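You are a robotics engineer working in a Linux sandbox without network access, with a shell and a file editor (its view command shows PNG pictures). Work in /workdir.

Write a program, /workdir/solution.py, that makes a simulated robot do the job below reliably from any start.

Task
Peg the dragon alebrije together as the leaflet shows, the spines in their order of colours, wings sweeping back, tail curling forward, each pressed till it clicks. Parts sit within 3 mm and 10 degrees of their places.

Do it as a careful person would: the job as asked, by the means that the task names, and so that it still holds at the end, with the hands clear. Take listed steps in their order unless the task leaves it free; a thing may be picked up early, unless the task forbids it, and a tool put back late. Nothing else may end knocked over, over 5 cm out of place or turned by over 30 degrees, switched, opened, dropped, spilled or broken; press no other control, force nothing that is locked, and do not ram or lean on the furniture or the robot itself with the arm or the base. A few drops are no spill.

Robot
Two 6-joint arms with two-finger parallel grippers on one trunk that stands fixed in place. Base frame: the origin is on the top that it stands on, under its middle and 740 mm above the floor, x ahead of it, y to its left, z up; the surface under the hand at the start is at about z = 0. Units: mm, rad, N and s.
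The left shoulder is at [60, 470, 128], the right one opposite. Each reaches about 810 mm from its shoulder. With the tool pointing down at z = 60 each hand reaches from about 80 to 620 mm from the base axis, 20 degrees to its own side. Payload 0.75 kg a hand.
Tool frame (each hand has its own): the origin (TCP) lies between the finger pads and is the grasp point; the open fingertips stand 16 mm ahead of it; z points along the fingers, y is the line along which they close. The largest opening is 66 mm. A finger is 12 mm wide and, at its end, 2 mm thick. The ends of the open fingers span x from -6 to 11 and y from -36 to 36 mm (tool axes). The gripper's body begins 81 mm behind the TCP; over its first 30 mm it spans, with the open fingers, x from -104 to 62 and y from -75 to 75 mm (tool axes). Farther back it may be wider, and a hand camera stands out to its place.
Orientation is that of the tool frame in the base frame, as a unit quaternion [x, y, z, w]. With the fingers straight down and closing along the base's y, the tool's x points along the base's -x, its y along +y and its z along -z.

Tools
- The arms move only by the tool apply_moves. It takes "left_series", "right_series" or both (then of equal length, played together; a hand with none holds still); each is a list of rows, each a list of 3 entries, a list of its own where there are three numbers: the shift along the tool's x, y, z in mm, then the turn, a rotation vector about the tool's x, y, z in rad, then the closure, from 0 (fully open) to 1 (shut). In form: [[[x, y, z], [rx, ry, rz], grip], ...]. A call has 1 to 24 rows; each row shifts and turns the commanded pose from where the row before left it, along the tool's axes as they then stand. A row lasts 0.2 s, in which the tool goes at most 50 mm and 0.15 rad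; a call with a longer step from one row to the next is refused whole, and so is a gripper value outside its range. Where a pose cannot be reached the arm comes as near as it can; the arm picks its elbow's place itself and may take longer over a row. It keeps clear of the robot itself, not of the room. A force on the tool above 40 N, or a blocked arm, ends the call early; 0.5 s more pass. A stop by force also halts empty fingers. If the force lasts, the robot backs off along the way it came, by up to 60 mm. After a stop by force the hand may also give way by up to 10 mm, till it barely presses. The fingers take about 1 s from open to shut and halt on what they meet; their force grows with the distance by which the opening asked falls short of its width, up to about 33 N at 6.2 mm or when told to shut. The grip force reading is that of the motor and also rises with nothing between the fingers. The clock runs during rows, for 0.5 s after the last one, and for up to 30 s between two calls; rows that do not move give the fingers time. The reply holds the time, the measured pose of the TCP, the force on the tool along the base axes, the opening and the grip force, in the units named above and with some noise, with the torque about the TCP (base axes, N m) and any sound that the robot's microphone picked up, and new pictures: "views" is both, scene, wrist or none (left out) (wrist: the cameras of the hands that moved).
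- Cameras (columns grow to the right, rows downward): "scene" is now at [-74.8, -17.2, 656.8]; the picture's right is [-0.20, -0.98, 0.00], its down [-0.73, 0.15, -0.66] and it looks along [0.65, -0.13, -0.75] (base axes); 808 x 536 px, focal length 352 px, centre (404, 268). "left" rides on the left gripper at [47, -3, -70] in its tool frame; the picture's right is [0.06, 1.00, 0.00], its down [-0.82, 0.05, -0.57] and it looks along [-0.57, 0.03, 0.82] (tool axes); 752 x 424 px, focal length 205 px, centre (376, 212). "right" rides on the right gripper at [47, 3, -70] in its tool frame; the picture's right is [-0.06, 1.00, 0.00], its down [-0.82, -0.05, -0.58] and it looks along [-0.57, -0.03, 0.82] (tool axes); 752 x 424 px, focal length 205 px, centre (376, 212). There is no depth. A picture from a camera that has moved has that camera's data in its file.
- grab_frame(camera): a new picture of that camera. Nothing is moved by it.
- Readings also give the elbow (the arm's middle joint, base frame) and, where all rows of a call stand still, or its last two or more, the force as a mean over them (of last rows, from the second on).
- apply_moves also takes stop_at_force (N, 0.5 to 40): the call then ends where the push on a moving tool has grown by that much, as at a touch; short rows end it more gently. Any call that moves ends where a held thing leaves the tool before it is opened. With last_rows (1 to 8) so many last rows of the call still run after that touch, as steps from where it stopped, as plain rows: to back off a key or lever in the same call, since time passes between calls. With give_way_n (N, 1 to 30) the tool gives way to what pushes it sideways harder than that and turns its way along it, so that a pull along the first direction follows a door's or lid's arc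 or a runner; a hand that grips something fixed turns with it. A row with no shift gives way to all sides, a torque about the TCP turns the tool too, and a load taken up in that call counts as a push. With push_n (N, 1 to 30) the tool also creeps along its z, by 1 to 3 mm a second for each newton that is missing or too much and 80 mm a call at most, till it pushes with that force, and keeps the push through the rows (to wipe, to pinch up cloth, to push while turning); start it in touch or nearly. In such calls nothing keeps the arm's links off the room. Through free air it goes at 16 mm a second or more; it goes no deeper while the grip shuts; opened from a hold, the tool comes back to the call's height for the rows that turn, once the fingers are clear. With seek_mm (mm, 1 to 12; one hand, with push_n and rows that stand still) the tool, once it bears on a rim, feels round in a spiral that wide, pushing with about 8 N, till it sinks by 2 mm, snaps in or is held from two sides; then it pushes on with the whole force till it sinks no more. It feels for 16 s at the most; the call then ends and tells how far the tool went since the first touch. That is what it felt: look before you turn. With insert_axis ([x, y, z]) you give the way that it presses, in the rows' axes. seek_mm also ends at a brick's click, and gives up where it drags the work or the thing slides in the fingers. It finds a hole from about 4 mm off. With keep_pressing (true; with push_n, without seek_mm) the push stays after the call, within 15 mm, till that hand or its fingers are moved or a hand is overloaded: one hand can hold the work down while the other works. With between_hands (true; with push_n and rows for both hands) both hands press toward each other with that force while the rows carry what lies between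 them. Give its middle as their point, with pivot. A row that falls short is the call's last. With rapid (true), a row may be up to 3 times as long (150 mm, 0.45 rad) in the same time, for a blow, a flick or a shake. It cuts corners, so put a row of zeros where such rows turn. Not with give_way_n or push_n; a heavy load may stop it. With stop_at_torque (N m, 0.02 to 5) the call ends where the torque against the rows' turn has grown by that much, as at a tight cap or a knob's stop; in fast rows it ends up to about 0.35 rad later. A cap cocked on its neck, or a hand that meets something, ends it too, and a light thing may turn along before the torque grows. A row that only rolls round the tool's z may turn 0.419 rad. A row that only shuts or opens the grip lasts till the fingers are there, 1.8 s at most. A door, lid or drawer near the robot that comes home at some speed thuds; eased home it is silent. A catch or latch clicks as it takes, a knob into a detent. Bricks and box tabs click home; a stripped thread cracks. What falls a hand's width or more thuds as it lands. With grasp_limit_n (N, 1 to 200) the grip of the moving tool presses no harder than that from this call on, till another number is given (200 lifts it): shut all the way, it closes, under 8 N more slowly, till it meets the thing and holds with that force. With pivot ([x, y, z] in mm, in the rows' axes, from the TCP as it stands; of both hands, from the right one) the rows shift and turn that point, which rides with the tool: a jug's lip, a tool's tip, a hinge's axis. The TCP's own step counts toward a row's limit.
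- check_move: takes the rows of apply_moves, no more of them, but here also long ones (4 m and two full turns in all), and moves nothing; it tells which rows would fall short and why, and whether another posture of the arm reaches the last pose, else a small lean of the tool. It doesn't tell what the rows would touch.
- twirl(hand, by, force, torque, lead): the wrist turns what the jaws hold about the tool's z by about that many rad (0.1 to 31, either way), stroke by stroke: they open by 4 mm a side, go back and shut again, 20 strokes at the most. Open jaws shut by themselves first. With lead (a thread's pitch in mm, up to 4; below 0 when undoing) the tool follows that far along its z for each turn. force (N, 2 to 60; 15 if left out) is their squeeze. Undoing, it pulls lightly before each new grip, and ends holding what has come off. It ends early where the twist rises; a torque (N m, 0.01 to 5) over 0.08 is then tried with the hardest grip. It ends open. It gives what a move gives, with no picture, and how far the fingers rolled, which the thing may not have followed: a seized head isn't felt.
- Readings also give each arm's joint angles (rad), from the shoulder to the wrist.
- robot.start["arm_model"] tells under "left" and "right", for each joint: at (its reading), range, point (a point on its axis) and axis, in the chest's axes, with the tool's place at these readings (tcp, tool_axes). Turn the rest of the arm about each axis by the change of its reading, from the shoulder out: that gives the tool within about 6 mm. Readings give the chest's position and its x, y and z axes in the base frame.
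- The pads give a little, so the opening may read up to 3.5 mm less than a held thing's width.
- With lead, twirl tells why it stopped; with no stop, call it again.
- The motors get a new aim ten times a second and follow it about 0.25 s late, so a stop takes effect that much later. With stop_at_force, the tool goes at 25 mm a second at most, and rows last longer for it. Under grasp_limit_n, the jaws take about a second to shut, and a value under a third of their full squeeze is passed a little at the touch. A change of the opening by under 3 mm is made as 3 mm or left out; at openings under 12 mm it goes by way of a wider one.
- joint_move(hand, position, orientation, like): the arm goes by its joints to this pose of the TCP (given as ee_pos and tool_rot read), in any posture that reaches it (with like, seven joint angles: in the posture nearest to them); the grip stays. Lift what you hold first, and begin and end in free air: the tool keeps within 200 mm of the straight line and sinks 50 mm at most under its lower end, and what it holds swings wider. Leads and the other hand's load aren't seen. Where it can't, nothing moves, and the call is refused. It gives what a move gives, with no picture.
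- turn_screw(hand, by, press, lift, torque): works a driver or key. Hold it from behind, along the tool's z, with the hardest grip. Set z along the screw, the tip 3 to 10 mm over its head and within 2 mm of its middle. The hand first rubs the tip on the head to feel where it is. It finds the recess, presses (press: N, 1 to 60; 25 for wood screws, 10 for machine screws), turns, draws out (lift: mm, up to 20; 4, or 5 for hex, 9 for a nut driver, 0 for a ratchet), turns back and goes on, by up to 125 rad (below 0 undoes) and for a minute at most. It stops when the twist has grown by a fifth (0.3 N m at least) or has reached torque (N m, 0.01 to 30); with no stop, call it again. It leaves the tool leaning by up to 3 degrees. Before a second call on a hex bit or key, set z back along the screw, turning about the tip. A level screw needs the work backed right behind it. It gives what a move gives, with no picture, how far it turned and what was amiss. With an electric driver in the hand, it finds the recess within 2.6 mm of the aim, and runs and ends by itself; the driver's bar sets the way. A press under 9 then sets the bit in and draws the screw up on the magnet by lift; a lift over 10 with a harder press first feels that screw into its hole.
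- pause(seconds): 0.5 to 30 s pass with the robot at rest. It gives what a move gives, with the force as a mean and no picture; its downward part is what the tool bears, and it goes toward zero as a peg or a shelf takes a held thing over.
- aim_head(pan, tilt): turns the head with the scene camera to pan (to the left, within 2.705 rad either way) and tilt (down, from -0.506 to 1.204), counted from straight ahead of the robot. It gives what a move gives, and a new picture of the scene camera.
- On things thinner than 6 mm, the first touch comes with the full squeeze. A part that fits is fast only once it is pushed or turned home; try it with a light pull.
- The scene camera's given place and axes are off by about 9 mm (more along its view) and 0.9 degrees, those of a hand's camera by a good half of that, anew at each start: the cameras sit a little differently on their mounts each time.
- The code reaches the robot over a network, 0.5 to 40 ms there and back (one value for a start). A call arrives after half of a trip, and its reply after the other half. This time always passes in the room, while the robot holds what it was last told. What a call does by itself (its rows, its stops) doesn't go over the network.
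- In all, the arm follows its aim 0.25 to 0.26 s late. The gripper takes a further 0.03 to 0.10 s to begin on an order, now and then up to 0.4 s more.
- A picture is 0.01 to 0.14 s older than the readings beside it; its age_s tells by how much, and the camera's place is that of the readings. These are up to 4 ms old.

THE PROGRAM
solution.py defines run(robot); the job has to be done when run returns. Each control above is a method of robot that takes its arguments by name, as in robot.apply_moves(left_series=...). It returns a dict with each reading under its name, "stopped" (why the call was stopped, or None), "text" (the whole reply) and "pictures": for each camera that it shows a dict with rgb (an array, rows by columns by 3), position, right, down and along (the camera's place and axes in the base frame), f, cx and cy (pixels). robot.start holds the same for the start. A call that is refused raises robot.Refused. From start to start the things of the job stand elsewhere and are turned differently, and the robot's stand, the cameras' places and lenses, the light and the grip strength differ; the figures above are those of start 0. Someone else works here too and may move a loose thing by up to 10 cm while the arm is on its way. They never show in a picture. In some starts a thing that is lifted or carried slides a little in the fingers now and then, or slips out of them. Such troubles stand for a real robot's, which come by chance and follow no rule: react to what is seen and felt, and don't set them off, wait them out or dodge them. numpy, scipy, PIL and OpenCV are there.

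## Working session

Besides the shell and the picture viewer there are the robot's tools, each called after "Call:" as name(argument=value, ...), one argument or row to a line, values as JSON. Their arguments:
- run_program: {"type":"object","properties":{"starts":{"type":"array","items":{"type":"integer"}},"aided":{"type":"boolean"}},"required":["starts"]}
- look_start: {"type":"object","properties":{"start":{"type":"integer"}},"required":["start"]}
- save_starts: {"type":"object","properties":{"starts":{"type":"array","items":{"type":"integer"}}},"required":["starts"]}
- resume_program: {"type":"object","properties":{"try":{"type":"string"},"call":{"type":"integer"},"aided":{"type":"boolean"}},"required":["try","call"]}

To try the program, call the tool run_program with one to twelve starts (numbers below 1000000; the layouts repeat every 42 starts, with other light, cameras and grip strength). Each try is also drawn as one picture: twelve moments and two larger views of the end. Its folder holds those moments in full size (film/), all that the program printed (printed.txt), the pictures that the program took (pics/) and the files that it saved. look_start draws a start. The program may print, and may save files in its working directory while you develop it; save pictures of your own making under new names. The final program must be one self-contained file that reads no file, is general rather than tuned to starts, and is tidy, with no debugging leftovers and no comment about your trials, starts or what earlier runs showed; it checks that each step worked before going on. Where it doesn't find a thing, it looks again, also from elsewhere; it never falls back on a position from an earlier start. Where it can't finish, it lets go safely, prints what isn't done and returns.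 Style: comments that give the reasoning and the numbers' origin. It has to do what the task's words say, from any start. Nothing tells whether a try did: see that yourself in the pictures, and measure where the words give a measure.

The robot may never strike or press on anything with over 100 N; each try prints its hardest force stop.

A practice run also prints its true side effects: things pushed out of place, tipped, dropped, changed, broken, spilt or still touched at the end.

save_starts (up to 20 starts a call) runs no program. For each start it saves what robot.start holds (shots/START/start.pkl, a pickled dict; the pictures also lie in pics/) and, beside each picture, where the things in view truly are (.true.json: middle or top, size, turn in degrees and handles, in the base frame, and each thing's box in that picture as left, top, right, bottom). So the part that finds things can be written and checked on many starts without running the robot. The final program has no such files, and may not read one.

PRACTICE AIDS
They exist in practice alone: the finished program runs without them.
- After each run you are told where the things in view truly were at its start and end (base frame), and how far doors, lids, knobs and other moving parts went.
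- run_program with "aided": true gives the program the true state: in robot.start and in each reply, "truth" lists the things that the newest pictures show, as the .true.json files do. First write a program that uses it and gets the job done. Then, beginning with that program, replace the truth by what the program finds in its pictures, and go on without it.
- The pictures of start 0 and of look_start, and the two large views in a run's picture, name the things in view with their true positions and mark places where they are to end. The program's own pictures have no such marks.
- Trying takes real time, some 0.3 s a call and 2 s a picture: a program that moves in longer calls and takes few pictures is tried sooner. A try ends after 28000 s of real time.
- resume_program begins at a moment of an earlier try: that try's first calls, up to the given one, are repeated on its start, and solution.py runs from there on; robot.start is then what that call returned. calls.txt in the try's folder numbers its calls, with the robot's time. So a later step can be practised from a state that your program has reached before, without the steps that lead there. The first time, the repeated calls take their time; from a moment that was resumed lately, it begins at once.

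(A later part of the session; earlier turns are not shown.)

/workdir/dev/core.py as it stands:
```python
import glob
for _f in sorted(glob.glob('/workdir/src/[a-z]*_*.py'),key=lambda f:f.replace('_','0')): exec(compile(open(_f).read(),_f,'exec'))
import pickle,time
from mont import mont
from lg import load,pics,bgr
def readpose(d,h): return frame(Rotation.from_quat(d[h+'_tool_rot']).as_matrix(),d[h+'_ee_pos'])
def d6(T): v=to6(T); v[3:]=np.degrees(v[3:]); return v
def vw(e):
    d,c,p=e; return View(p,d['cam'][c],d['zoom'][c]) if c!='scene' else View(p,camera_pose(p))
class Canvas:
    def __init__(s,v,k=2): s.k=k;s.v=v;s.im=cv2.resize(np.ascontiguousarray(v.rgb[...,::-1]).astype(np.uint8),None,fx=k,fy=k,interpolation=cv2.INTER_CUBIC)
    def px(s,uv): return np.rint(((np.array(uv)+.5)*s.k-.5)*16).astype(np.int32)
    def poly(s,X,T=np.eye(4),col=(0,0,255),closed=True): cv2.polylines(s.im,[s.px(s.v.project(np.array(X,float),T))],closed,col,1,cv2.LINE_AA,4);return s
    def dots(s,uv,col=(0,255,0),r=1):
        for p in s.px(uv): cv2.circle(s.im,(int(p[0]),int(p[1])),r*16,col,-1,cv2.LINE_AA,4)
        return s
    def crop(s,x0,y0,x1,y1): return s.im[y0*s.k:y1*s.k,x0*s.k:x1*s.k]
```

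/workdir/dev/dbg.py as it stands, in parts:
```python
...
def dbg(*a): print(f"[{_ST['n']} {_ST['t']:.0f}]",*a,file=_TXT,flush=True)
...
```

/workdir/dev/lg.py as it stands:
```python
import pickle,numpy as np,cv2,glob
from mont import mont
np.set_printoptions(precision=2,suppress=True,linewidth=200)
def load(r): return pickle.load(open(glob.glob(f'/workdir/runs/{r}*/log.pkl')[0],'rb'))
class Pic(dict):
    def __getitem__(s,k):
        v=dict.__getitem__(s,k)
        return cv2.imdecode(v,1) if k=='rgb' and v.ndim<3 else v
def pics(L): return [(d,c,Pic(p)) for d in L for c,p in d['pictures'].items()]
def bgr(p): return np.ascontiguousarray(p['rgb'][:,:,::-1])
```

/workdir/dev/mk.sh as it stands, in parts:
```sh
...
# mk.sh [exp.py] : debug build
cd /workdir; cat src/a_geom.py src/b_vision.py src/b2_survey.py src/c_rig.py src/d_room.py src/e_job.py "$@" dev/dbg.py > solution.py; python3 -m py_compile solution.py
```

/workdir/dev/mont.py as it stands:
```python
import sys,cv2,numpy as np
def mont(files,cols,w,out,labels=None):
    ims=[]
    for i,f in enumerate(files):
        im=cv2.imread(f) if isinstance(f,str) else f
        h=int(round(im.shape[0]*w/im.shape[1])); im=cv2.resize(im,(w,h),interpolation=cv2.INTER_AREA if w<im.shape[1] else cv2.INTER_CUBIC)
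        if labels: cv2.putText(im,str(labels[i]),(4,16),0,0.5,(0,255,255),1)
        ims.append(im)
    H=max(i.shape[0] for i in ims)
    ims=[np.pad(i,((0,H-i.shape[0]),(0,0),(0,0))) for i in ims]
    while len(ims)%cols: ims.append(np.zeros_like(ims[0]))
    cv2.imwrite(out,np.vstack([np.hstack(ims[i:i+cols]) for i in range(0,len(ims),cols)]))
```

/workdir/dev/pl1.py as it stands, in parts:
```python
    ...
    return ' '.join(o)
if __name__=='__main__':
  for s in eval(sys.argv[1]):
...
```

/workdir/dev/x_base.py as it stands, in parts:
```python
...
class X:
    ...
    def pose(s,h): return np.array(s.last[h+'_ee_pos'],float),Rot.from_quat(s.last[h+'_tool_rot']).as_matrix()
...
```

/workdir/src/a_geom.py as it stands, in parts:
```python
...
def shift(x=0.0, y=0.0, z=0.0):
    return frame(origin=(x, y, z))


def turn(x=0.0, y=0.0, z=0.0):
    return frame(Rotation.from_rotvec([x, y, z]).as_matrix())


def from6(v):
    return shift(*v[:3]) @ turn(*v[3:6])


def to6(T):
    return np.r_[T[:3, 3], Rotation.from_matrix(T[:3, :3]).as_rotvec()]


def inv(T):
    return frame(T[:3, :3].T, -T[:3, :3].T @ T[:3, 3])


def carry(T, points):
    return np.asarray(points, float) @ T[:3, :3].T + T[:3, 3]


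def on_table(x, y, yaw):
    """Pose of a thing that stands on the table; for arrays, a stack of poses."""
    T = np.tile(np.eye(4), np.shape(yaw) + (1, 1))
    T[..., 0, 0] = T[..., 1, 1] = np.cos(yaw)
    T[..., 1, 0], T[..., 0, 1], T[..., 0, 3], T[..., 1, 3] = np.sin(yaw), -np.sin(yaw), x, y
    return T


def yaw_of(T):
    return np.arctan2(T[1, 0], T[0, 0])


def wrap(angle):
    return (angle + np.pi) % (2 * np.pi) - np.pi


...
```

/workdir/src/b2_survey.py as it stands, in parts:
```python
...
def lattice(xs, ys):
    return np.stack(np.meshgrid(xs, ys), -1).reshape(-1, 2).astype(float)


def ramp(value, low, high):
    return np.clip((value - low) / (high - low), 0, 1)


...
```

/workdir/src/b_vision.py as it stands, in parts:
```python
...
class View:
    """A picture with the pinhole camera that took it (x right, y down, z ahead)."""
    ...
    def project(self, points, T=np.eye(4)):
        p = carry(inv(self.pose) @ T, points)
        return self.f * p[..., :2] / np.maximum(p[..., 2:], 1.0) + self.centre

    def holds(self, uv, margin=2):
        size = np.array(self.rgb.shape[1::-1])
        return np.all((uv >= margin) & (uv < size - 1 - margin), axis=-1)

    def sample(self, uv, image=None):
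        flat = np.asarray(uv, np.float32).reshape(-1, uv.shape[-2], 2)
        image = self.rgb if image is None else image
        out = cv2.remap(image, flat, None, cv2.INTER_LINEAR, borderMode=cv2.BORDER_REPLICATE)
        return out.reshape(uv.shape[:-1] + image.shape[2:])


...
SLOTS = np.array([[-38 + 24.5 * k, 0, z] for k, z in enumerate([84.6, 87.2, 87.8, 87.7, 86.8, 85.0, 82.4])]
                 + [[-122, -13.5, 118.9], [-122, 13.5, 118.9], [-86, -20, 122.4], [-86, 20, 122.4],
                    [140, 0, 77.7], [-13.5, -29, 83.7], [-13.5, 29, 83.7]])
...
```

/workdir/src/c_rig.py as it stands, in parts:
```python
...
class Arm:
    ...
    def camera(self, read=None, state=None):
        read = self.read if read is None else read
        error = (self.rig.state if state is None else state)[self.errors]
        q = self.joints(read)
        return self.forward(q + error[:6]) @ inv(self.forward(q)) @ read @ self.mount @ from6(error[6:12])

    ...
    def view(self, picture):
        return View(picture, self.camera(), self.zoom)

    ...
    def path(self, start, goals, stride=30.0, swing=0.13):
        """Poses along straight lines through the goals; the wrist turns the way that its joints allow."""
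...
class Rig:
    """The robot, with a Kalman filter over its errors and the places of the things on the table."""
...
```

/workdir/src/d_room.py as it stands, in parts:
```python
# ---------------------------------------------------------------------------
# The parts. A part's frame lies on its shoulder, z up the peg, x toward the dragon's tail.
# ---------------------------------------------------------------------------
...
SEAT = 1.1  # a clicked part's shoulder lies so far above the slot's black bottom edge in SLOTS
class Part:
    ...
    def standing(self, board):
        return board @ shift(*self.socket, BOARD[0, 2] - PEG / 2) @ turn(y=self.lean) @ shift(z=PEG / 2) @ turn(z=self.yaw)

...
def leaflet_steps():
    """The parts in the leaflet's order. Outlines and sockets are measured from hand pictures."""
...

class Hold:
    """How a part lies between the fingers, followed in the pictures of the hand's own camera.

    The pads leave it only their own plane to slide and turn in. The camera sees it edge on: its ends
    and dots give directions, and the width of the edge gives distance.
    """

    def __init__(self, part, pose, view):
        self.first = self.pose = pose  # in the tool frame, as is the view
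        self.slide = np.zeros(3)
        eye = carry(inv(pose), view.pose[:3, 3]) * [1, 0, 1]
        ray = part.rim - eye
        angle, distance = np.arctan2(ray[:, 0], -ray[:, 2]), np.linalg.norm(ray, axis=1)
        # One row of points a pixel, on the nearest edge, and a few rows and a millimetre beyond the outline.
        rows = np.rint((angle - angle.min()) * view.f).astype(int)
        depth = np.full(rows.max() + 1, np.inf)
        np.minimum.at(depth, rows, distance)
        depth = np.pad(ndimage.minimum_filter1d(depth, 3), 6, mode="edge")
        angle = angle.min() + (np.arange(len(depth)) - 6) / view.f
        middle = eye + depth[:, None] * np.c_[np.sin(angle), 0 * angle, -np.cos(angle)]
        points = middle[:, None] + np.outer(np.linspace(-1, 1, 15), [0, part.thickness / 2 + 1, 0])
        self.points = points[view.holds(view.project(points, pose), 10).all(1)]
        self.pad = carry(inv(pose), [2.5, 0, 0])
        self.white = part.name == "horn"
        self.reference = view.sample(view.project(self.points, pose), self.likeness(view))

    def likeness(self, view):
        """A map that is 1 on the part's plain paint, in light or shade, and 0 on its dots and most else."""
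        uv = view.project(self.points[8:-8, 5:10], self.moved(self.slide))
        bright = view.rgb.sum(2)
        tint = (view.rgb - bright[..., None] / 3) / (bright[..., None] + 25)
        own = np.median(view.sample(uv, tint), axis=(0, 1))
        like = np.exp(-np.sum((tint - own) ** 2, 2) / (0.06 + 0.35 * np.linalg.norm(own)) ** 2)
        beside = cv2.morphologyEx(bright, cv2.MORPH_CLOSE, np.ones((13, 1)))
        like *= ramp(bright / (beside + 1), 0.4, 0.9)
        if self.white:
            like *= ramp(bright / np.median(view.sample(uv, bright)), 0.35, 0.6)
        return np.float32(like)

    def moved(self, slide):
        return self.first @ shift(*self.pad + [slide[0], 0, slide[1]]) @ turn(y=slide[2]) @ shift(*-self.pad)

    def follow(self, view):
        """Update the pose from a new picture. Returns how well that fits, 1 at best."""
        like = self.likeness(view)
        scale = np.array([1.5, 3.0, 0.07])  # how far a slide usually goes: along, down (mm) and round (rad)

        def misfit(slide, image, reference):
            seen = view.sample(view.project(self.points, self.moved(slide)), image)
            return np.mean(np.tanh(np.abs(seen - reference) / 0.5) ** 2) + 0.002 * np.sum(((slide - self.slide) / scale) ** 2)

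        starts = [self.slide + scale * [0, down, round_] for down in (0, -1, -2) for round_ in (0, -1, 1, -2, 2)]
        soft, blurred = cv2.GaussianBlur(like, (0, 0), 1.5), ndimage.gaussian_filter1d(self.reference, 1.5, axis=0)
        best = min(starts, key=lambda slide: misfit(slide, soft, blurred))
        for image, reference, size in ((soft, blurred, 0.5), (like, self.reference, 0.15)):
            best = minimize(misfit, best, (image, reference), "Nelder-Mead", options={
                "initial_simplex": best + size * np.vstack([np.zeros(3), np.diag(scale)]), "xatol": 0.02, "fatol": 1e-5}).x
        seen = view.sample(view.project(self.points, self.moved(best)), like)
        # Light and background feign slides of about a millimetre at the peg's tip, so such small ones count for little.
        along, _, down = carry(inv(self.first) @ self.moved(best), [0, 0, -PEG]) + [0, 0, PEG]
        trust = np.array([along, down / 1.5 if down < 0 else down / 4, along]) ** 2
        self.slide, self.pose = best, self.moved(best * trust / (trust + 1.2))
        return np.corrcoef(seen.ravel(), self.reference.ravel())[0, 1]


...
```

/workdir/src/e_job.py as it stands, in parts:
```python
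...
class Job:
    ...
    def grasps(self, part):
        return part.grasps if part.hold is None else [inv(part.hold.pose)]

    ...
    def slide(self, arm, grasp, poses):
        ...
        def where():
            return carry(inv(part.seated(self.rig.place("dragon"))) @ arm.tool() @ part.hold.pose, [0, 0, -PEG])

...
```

View /workdir/tmp/m.png

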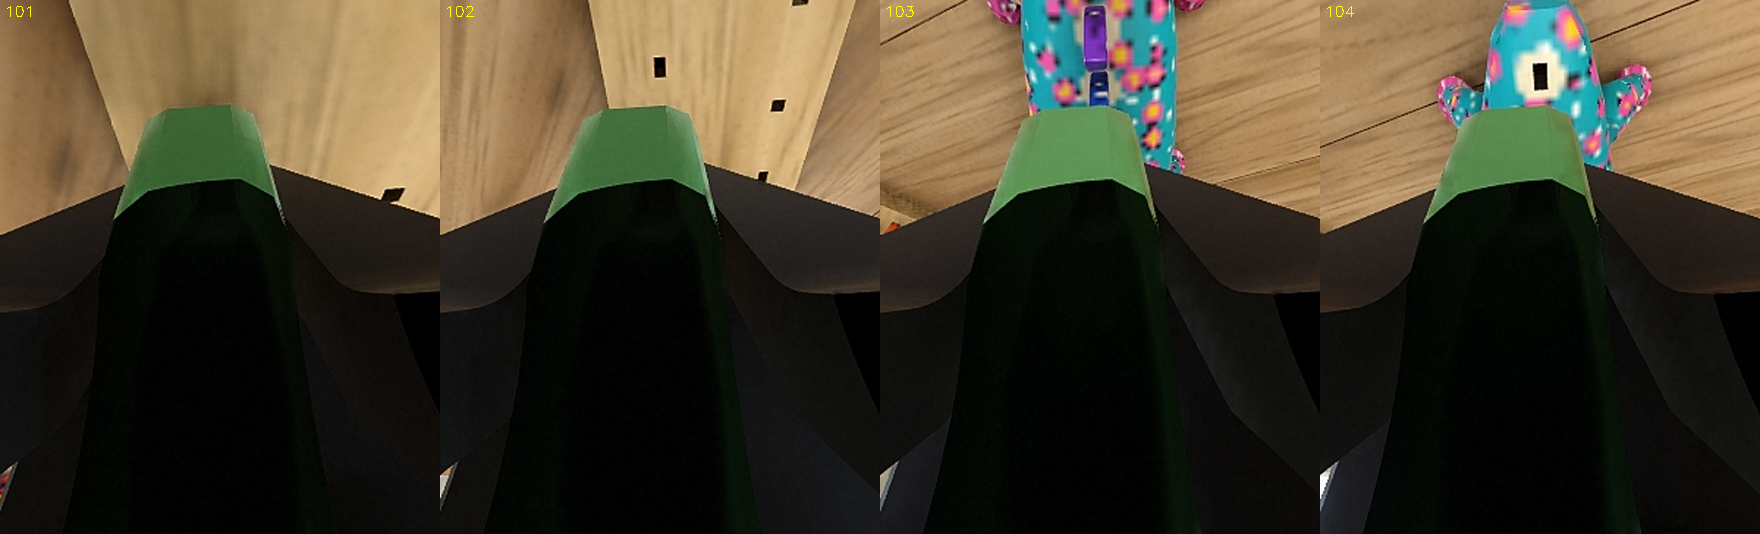

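```bash
cd /workdir/dev; cat > h3.py <<'E'
# dataset of held-part episodes with truth -> tmp/holds.pkl
from core import *
import os,sys
out=pickle.load(open('/workdir/tmp/holds.pkl','rb')) if os.path.exists('/workdir/tmp/holds.pkl') else {}
for g in sys.argv[1:]:
  for f in sorted(glob.glob(f'/workdir/runs/{g}*')):
    run=os.path.basename(f);P=pics(pickle.load(open(f+'/log.pkl','rb')));parts=leaflet_steps();E=[];on=False;last=None;k=-1
    for l in open(f+'/dbg.txt'):
        if ' PIC ' in l: last=int(l.split()[3])
        if ' closed ' in l: k+=1;E.append((k,[last] if run>'035' else []));on=True
        elif ' PECK ' in l or ' press ' in l or 'TROUBLE' in l: on=False
        elif ' PIC ' in l and on: E[-1][1].append(last)
    for k,ids in E:
        if k>13 or len(ids)<3: continue
        part=parts[k];d,c,p=P[ids[0]];B=on_table(*d['state'][Rig.THINGS[part.board]])
        if abs(d[c+'_grip_width']-part.thickness+1)>1.5: continue
        g=min(part.grasps,key=lambda g:abs(wrap(yaw_of(part.standing(B)@g)-yaw_of(d['tool'][c]))))
        first=inv(g)
        if run>'035': first=inv(g@from6(to6(inv(part.standing(B)@g)@d['tool'][c])*[1,0,1,0,1,0]))
        views=[(dict(P[i][2]),inv(P[i][0]['tool'][c])@P[i][0]['cam'][c],P[i][0]['zoom'][c]) for i in ids if P[i][1]==c]
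        d=P[ids[-1]][0];T=d['tool'][c];D=on_table(*d['state'][Rig.THINGS['dragon']])
        nm=part.name.split()[-1]
        t=min((t for t in d['truth'] if nm in t['name'] and 'board' not in t['name']),key=lambda t:np.linalg.norm(t['centre']-T[:3,3]))
        b=[t for t in d['truth'] if 'dragon body' in t['name']][0];Dt=on_table(*b['centre'][:2],np.radians(b['yaw']))
        out[run,k]=dict(first=first,views=views,tool=inv(D)@T,centre=carry(inv(Dt),t['centre']),tilt=t['tilt'],flipped=g is not part.grasps[0],ids=ids)
pickle.dump(out,open('/workdir/tmp/holds.pkl','wb'));print(len(out))
E
python3 h3.py 032 034 035 036 037
cat > h4.py <<'E'
from core import *
from lg import Pic
import sys
H=pickle.load(open('/workdir/tmp/holds.pkl','rb'));parts=leaflet_steps()
C={k:(0,0,z-SLOTS[p.slot,2]-SEAT) for k,(p,z) in enumerate(zip(parts,[96,101,104,105,103,99,94,137,137,145,145,124,125,125]))}
C[11]=(14.5,0,C[11][2]);C[12]=C[13]=(30,0,C[12][2])
def res(e,k,pose):
    T=e['tool']@pose;r=inv(T)[:3,:3]@(e['centre']-carry(T,C[k]));return r[0],r[2],e['tilt']-np.degrees(np.arccos(T[2,2]))
def one(key):
    e=H[key];k=key[1];V=[View(Pic(p),T,z) for p,T,z in e['views']]
    h=Hold(parts[k],e['first'],V[0]);q=[h.follow(v) for v in V[1:]]
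    tip=carry(inv(h.first)@h.pose,[0,0,-14])+[0,0,14]
    return key,res(e,k,e['first']),res(e,k,h.pose),(tip[0],tip[2],d6(inv(h.first)@h.pose)[4]),q[-1]
if __name__=='__main__':
    from multiprocessing import Pool
    R=Pool(2).map(one,sorted(H));pickle.dump(R,open('/workdir/tmp/hres.pkl','wb'))
    f=lambda v:','.join(f'{x:.0f}' for x in v)
    for key,a,b,t,q in R:
        if abs(t[0])>1 or abs(t[1])>2.5 or abs(a[2])>2.5 or abs(a[1])>3: print(key[0].replace('_start','/'),parts[key[1]].name[:4]+'F'*H[key]['flipped'],'raw',f(a),'after',f(b),'tracked',f(t),f'q{q:.1f}')
    for nm,ks in (('spine',range(7)),('horn',(7,8)),('ear',(9,10)),('tail',(11,)),('wing',(12,13))):
        print(nm,*[np.array([r[i] for r in R if r[0][1] in ks]).std(0).round(1) for i in(1,2)],np.median([r[1] for r in R if r[0][1] in ks],0).round(1))
E
OMP_NUM_THREADS=1 python3 h4.py | head -c 5000
```

```text
219
032/4 ear raw 1,-2,-0 after 1,1,-0 tracked 0,-3,0 q0.9
032/4 tailF raw 3,5,-11 after 3,5,-11 tracked -0,0,0 q1.0
032/4 wing raw 1,-4,4 after -1,-0,-1 tracked -4,0,7 q0.7
034/1 tailF raw 24,3,-5 after 29,-3,-17 tracked 8,-2,-13 q0.1
034/3 tailF raw 4,2,-12 after 4,3,-13 tracked 2,-2,-2 q1.0
034/6 ear raw 1,-2,-0 after -0,4,-0 tracked 1,-6,0 q0.9
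034/6 wing raw 0,-1,3 after -0,0,1 tracked -2,0,3 q0.9
035/2 purp raw 1,-5,0 after 1,-1,1 tracked -0,-4,1 q1.0
035/2 wing raw 1,1,-1 after 0,-0,1 tracked 2,0,-2 q0.9
035/2 wing raw -1,-0,1 after -2,-0,1 tracked 1,-0,-1 q0.9
036/0 wing raw -1,-0,-1 after -2,-2,2 tracked 3,0,-3 q0.8
036/13 earF raw 2,-3,-0 after 2,-2,1 tracked -1,-1,1 q0.9
036/13 wing raw 1,-2,-2 after 1,-1,-1 tracked -2,0,2 q0.8
036/16 yell raw 1,-2,1 after 1,0,1 tracked 0,-3,-0 q0.9
037/16 horn raw -0,-0,-0 after 0,4,-8 tracked -10,-3,16 q0.9
037/27 tailF raw 0,-1,0 after -0,-2,3 tracked 4,-0,-3 q0.2
037/30 wing raw -1,0,1 after -2,-1,-1 tracked 3,0,-2 q0.8
037/8 gree raw 0,-3,-0 after 0,-1,-0 tracked -0,-2,-0 q0.9
037/8 purp raw 1,-0,-1 after 1,0,-0 tracked -2,-0,2 q0.9
037/8 pink raw 0,-3,-0 after 0,-2,-1 tracked 1,-1,-2 q1.0
037/8 earF raw -0,-1,0 after 0,-1,-1 tracked -1,-0,1 q0.9
037/8 wing raw 2,-6,-6 after -0,-1,-1 tracked -5,0,8 q0.8
037/8 wing raw 0,-0,-0 after -1,-1,1 tracked 2,-0,-1 q0.9
spine [0.7 1.2 0.6] [0.7 0.9 0.6] [ 1.   0.6 -0. ]
horn [0.9 0.8 0.4] [0.9 1.3 1.4] [ 0.5 -0.7  0. ]
ear [0.7 1.1 0.5] [0.7 1.2 0.5] [ 0.7 -0.3  0. ]
tail [5.9 1.7 4.1] [7.3 1.9 6. ] [0.6 0.5 0. ]
wing [0.8 1.6 1.7] [0.7 0.9 0.7] [-0.5  0.   0.3]
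```

```bash
cd /workdir; cp src/d_room.py tmp/d_room_old.py; python3 - <<'E'
s=open('src/d_room.py').read()
a=s.index("class Hold:");b=s.index("# ---------------------------------------------------------------------------\n# The room")
s=s[:a]+'''class Hold:
    """How a part lies between the fingers, followed in the pictures of the hand's own camera.

    Where the grip gives, the part sinks by its weight, and a top-heavy one also swings round the pads.
    The camera sees it edge on: its ends and dots give directions, and the width of the edge gives distance.
    """

    def __init__(self, part, pose, view):
        self.first = self.pose = pose  # in the tool frame, as is the view
        self.slide = np.zeros(2)  # sunk (mm) and swung (rad)
        self.slides = lattice(np.arange(-1, 14, 0.5), np.arange(0, 0.33, 0.01) if part.lean else [0])
        eye = carry(inv(pose), view.pose[:3, 3]) * [1, 0, 1]
        ray = part.rim - eye
        angle, distance = np.arctan2(ray[:, 0], -ray[:, 2]), np.linalg.norm(ray, axis=1)
        # One row of points a pixel, on the nearest edge, and a few rows and a millimetre beyond the outline.
        rows = np.rint((angle - angle.min()) * view.f).astype(int)
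        depth = np.full(rows.max() + 1, np.inf)
        np.minimum.at(depth, rows, distance)
        beyond = np.pad(np.zeros((len(depth) - 4, 11), bool), ((8, 8), (2, 2)), constant_values=True)
        depth = np.pad(ndimage.minimum_filter1d(depth, 3), 6, mode="edge")
        angle = angle.min() + (np.arange(len(depth)) - 6) / view.f
        middle = eye + depth[:, None] * np.c_[np.sin(angle), 0 * angle, -np.cos(angle)]
        points = middle[:, None] + np.outer(np.linspace(-1, 1, 15), [0, part.thickness / 2 + 1, 0])
        # What is nearer than about 25 mm shows black.
        shown = view.holds(view.project(points, pose), 10).all(1) & (carry(inv(view.pose) @ pose, middle)[:, 2] > 25)
        self.points, self.beyond = points[shown], beyond[shown]
        self.pad = carry(inv(pose), [2.5, 0, 0])
        self.white = part.name == "horn"
        self.reference = view.sample(view.project(self.points, pose), self.likeness(view))

    def likeness(self, view):
        """A map that is 1 on the part's plain paint, in light or shade, and 0 on its dots and most else."""
        uv = view.project(self.points[:, 5:10][~self.beyond[:, 7]], self.pose)
        bright = view.rgb.sum(2)
        tint = (view.rgb - bright[..., None] / 3) / (bright[..., None] + 25)
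        own = np.median(view.sample(uv, tint), axis=(0, 1))
        like = np.exp(-np.sum((tint - own) ** 2, 2) / (0.06 + 0.35 * np.linalg.norm(own)) ** 2)
        beside = cv2.morphologyEx(bright, cv2.MORPH_CLOSE, np.ones((13, 1)))
        like *= ramp(bright / (beside + 1), 0.4, 0.9)
        if self.white:
            like *= ramp(bright / np.median(view.sample(uv, bright)), 0.35, 0.6)
        return np.float32(like)

    def moved(self, slide):
        return self.first @ shift(*self.pad - [0, 0, slide[0]]) @ turn(y=slide[1]) @ shift(*-self.pad)

    def follow(self, view):
        """Update the pose from a new picture, unless that shows something else."""
        like = self.likeness(view)

        def seen(slide):
            return view.sample(view.project(self.points, self.moved(slide)), like)

        def misfit(slide):
            more = seen(slide) - self.reference
            weight = np.where(self.beyond & (more > 0), 0.25, 1)  # something of the same colour may lie behind
            return np.mean(weight * np.tanh(more / 0.5) ** 2) + 0.003 * np.sum(np.abs(slide - self.slide) / [3, 0.07])

        best = min(self.slides, key=misfit)
        quality = np.corrcoef(seen(best).ravel(), self.reference.ravel())[0, 1]
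        if quality > 0.6:
            self.slide, self.pose = best, self.moved(best)
        return quality


'''+s[b:]
open('src/d_room.py','w').write(s)
E
cd dev; OMP_NUM_THREADS=1 python3 h4.py | head -c 5000; python3 - <<'E'
from h4 import *
e=H['037_start27',11];V=[View(Pic(p),T,z) for p,T,z in e['views']];h=Hold(parts[11],e['first'],V[0])
print(V[0].project(h.points[[0,-1],7],h.pose),len(h.points))
E
```

```text
032/4 yell raw -1,0,-0 after -1,3,-0 tracked 0,-3,0 q0.9
032/4 tailF raw 3,5,-11 after 3,4,-11 tracked -0,0,0 q1.0
032/4 wing raw 1,-4,4 after 1,0,-2 tracked -7,1,8 q0.7
034/1 tailF raw 24,3,-5 after 24,3,-5 tracked -0,-0,0 q0.0
034/3 tailF raw 4,2,-12 after 4,2,-12 tracked -0,-0,0 q1.0
034/6 ear raw 1,-2,-0 after 1,2,-0 tracked 0,-4,0 q0.9
034/6 wing raw 0,-1,3 after 0,-0,1 tracked -3,1,3 q0.9
035/2 blue raw 1,-3,-0 after 1,0,-0 tracked -0,-3,0 q1.0
035/2 purp raw 1,-5,0 after 1,-0,0 tracked 0,-4,0 q1.0
035/2 wing raw -1,-0,1 after -1,1,0 tracked -1,-1,1 q0.9
035/6 wing raw 1,1,0 after 0,2,-0 tracked -1,-0,1 q0.9
036/0 wing raw -0,-1,1 after -0,1,-1 tracked -2,-1,2 q0.8
036/13 earF raw 2,-3,-0 after 2,0,-0 tracked 0,-4,0 q0.9
036/13 wing raw 1,-2,-2 after 1,-1,-1 tracked -3,1,3 q0.8
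036/16 yell raw 1,-2,1 after 1,1,1 tracked -0,-3,0 q0.9
037/27 tailF raw 0,-1,0 after 0,-2,-1 tracked -1,1,1 q1.0
037/30 purp raw -0,-1,0 after -0,1,0 tracked 0,-3,0 q0.9
037/8 gree raw 0,-3,-0 after 0,-0,-0 tracked 0,-3,0 q0.9
037/8 pink raw 0,-3,-0 after 0,-1,-0 tracked -0,-2,0 q1.0
037/8 wing raw 2,-6,-6 after 2,1,-4 tracked -10,1,11 q0.8
spine [0.7 1.2 0.6] [0.7 0.9 0.6] [ 1.   0.6 -0. ]
horn [0.9 0.8 0.4] [0.9 0.8 0.4] [ 0.5 -0.7  0. ]
ear [0.7 1.1 0.5] [0.7 0.8 0.5] [ 0.7 -0.3  0. ]
tail [5.9 1.7 4.1] [5.9 1.7 4. ] [0.6 0.5 0. ]
wing [0.8 1.6 1.7] [0.8 0.8 1.1] [-0.5  0.   0.3]
[[356.94 165.7 ]
 [358.36 137.29]] 27
```

```bash
cd /workdir; sed -i 's/self.pad = carry(inv(pose), \[2.5, 0, 0\])/self.pad = carry(inv(pose), [2.5, 0, 14])  # the pads pinch hardest at their tips/' src/d_room.py; cd dev;  OMP_NUM_THREADS=1 python3 h4.py | grep -E "wing|tail" | head -c 5000
```

```text
032/4 tailF raw 3,5,-11 after 3,4,-11 tracked -0,0,0 q1.0
032/4 wing raw 1,-4,4 after -1,0,-1 tracked -5,-0,7 q0.7
034/1 tailF raw 24,3,-5 after 24,3,-5 tracked -0,-0,0 q0.0
034/3 tailF raw 4,2,-12 after 4,2,-12 tracked -0,-0,0 q1.0
034/6 wing raw 0,-1,3 after -1,0,1 tracked -2,0,3 q0.9
035/6 wing raw 1,1,0 after -0,3,-1 tracked -1,-1,2 q0.9
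036/13 wing raw 1,-2,-2 after 0,-1,-1 tracked -2,0,3 q0.8
037/37 tail raw 0,0,1 after -3,1,-4 tracked -3,1,6 q0.9
037/8 wing raw 2,-6,-6 after -0,-1,-1 tracked -5,-0,9 q0.8
tail [5.9 1.7 4.1] [6.1 1.7 3.9] [0.6 0.5 0. ]
wing [0.8 1.6 1.7] [0.6 0.9 0.7] [-0.5  0.   0.3]
```

```bash
cd /workdir/dev; cat > h5.py <<'E'
from h4 import *
ims=[]
for key in eval(sys.argv[1]):
    e=H[key];V=[View(Pic(p),T,z) for p,T,z in e['views']];h=Hold(parts[key[1]],e['first'],V[0])
    for v in (V[0],V[-2],V[-1]):
        if v is not V[0]: h.follow(v)
        c=Canvas(v,1).dots(v.project(h.points[::4,[0,-1]].reshape(-1,3),h.pose),r=0);ims.append(c.crop(316,90,436,424))
        ims.append(cv2.cvtColor((h.likeness(v)[90:,316:436]*255).astype(np.uint8),cv2.COLOR_GRAY2BGR))
    print(key,h.slide)
mont(ims,12,150,'/workdir/tmp/m.png',list(range(len(ims))))
E
python3 h5.py "[('037_start37',11),('037_start8',12)]"; python3 - <<'E'
from h4 import *
for key in sorted(H):
    if key[1]==11 and key[0]>'035':
        e=H[key];V=[View(Pic(p),T,z) for p,T,z in e['views']];h=Hold(parts[11],e['first'],V[0]);o=[]
        for v in V[1:]: q=h.follow(v);o.append(f"{h.slide[0]:.1f},{np.degrees(h.slide[1]):.1f} q{q:.2f}")
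        print(key[0],e['flipped'],o,np.round(res(e,11,e['first']),1))
E
```

```text
('037_start37', 11) [0.  0.1]
('037_start8', 12) [0.5  0.15]
035_start1 False ['0.0,0.0 q0.97', '0.0,0.6 q0.95', '0.0,0.6 q0.94'] [ 0.1 -0.2  0.6]
035_start2 False ['0.0,0.0 q0.99', '0.5,0.6 q0.97', '0.5,0.6 q0.96'] [ 0.8  0.8 -0.2]
035_start6 False ['0.0,0.0 q0.98', '1.0,0.0 q0.96', '1.0,0.0 q0.96'] [ 0.4 -1.5  0.7]
036_start0 False ['0.0,0.0 q0.98', '0.5,1.7 q0.95', '0.5,1.7 q0.95'] [ 1.4 -0.2  0.8]
036_start13 True ['0.0,0.0 q0.99', '0.0,0.0 q0.97', '0.0,0.0 q0.98'] [-0.2  2.4  0.3]
037_start27 True ['-1.0,0.6 q0.97', '-1.0,1.1 q0.96', '-1.0,0.6 q0.95'] [ 0.4 -1.3  0.1]
037_start30 False ['0.0,0.0 q0.98', '0.0,0.0 q0.96', '0.0,0.0 q0.95'] [ 0.1  0.4 -0.3]
037_start37 False ['0.0,1.7 q0.97', '0.0,5.2 q0.92', '0.0,5.7 q0.92'] [0.1 0.4 0.8]
037_start8 False ['0.0,0.0 q0.98', '0.5,1.1 q0.97', '0.5,1.1 q0.96'] [-0.6  0.5 -0. ]
```

View /workdir/tmp/m.png

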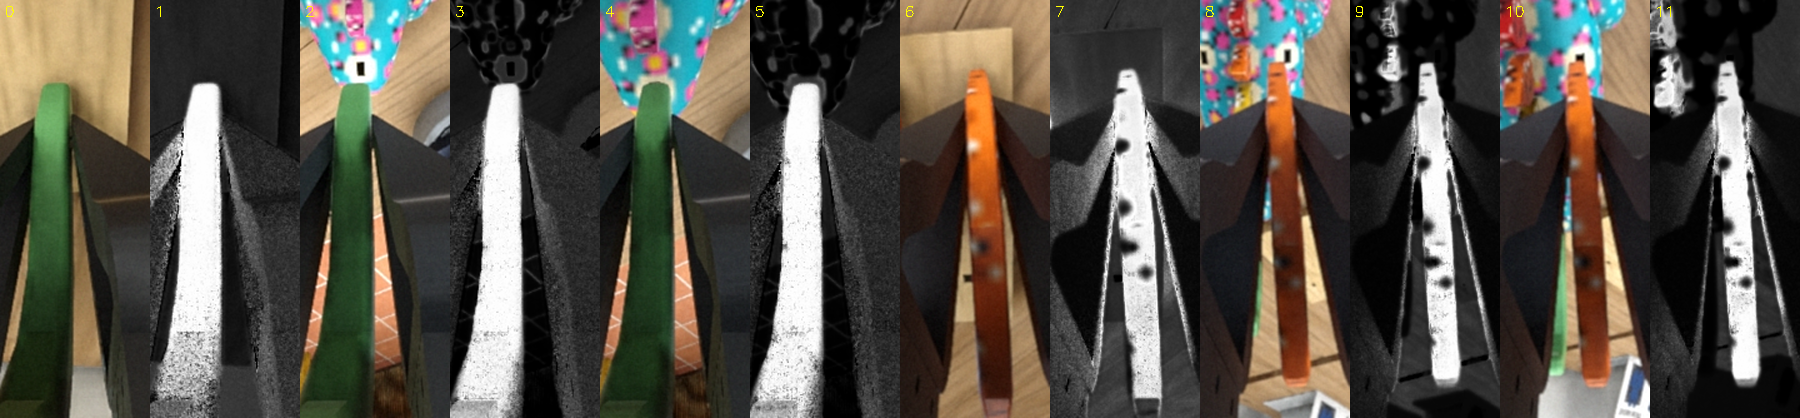

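```bash
cd /workdir; python3 - <<'E'
s=open('src/d_room.py').read()
s=s.replace('''        tint = (view.rgb - bright[..., None] / 3) / (bright[..., None] + 25)
        own = np.median(view.sample(uv, tint), axis=(0, 1))
        like = np.exp(-np.sum((tint - own) ** 2, 2) / (0.06 + 0.35 * np.linalg.norm(own)) ** 2)
''','''        tint = cv2.GaussianBlur((view.rgb - bright[..., None] / 3) / (bright[..., None] + 25), (0, 0), 0.8)
        own = np.median(view.sample(uv, tint), axis=(0, 1))
        like = np.exp(-(np.linalg.norm(tint - own, axis=2) / (0.06 + 0.35 * np.linalg.norm(own))) ** 4)
''')
open('src/d_room.py','w').write(s)
E
cd dev; OMP_NUM_THREADS=1 python3 h4.py | head -c 3000; python3 - <<'E'
from h4 import *
for key in sorted(H):
    if key[1]==11 and key[0]>'035':
        e=H[key];V=[View(Pic(p),T,z) for p,T,z in e['views']];h=Hold(parts[11],e['first'],V[0]);o=[]
        for v in V[1:]: q=h.follow(v);o.append(f"{h.slide[0]:.1f},{np.degrees(h.slide[1]):.1f} q{q:.2f}")
        print(key[0],e['flipped'],o[-1],end=' | ')
E
```

```text
032/4 yell raw -1,0,-0 after -1,3,-0 tracked 0,-3,0 q0.9
032/4 tailF raw 3,5,-11 after 3,4,-11 tracked -0,1,0 q1.0
032/4 wing raw 1,-4,4 after -1,-0,-1 tracked -4,0,6 q0.7
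034/1 tailF raw 24,3,-5 after 24,3,-5 tracked -0,-0,0 q-0.1
034/3 tailF raw 4,2,-12 after 4,2,-12 tracked -0,-0,0 q1.0
034/6 ear raw 1,-2,-0 after 1,2,-0 tracked 0,-4,0 q0.9
034/6 wing raw 0,-1,3 after -1,0,1 tracked -2,0,3 q0.8
035/2 blue raw 1,-3,-0 after 1,0,-0 tracked -0,-3,0 q1.0
035/2 purp raw 1,-5,0 after 1,-0,0 tracked 0,-4,0 q1.0
035/6 tail raw 0,-1,1 after 0,2,0 tracked -0,-3,1 q1.0
036/13 earF raw 2,-3,-0 after 2,0,-0 tracked -0,-4,0 q0.8
036/13 wing raw 1,-2,-2 after 0,-1,-1 tracked -1,1,2 q0.8
036/16 yell raw 1,-2,1 after 1,1,1 tracked -0,-3,0 q0.9
037/30 purp raw -0,-1,0 after -0,1,0 tracked 0,-3,0 q0.9
037/37 tail raw 0,0,1 after -1,4,-1 tracked -2,-3,3 q0.9
037/8 gree raw 0,-3,-0 after 0,-0,-0 tracked -0,-3,0 q0.9
037/8 pink raw 0,-3,-0 after 0,-1,-0 tracked -0,-2,0 q0.9
037/8 wing raw 2,-6,-6 after -0,-1,-0 tracked -5,-0,8 q0.8
spine [0.7 1.2 0.6] [0.7 0.9 0.6] [ 1.   0.6 -0. ]
horn [0.9 0.8 0.4] [0.9 0.8 0.4] [ 0.5 -0.7  0. ]
ear [0.7 1.1 0.5] [0.7 0.8 0.5] [ 0.7 -0.3  0. ]
tail [5.9 1.7 4.1] [6.  1.7 3.9] [0.6 0.5 0. ]
wing [0.8 1.6 1.7] [0.6 0.9 0.6] [-0.5  0.   0.3]
035_start1 False 0.5,0.0 q0.94 | 035_start2 False 1.0,0.0 q0.96 | 035_start6 False 3.0,0.6 q0.96 | 036_start0 False 0.5,1.7 q0.95 | 036_start13 True 0.0,0.0 q0.99 | 037_start27 True -1.0,1.1 q0.95 | 037_start30 False 0.0,0.0 q0.96 | 037_start37 False 3.5,2.9 q0.94 | 037_start8 False 0.5,1.1 q0.96 | 
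```

```bash
cd /workdir; ls; wc -l src/*.py; cat dev/mk.sh
```

```text
__pycache__
dev
pics
runs
shots
solution.py
src
start0
tmp
   64 src/a_geom.py
   97 src/b2_survey.py
  365 src/b_vision.py
  286 src/c_rig.py
  271 src/d_room.py
  587 src/e_job.py
 1670 total
#!/bin/bash
# mk.sh [exp.py] : debug build
cd /workdir; cat src/a_geom.py src/b_vision.py src/b2_survey.py src/c_rig.py src/d_room.py src/e_job.py "$@" dev/dbg.py > solution.py; python3 -m py_compile solution.py
```

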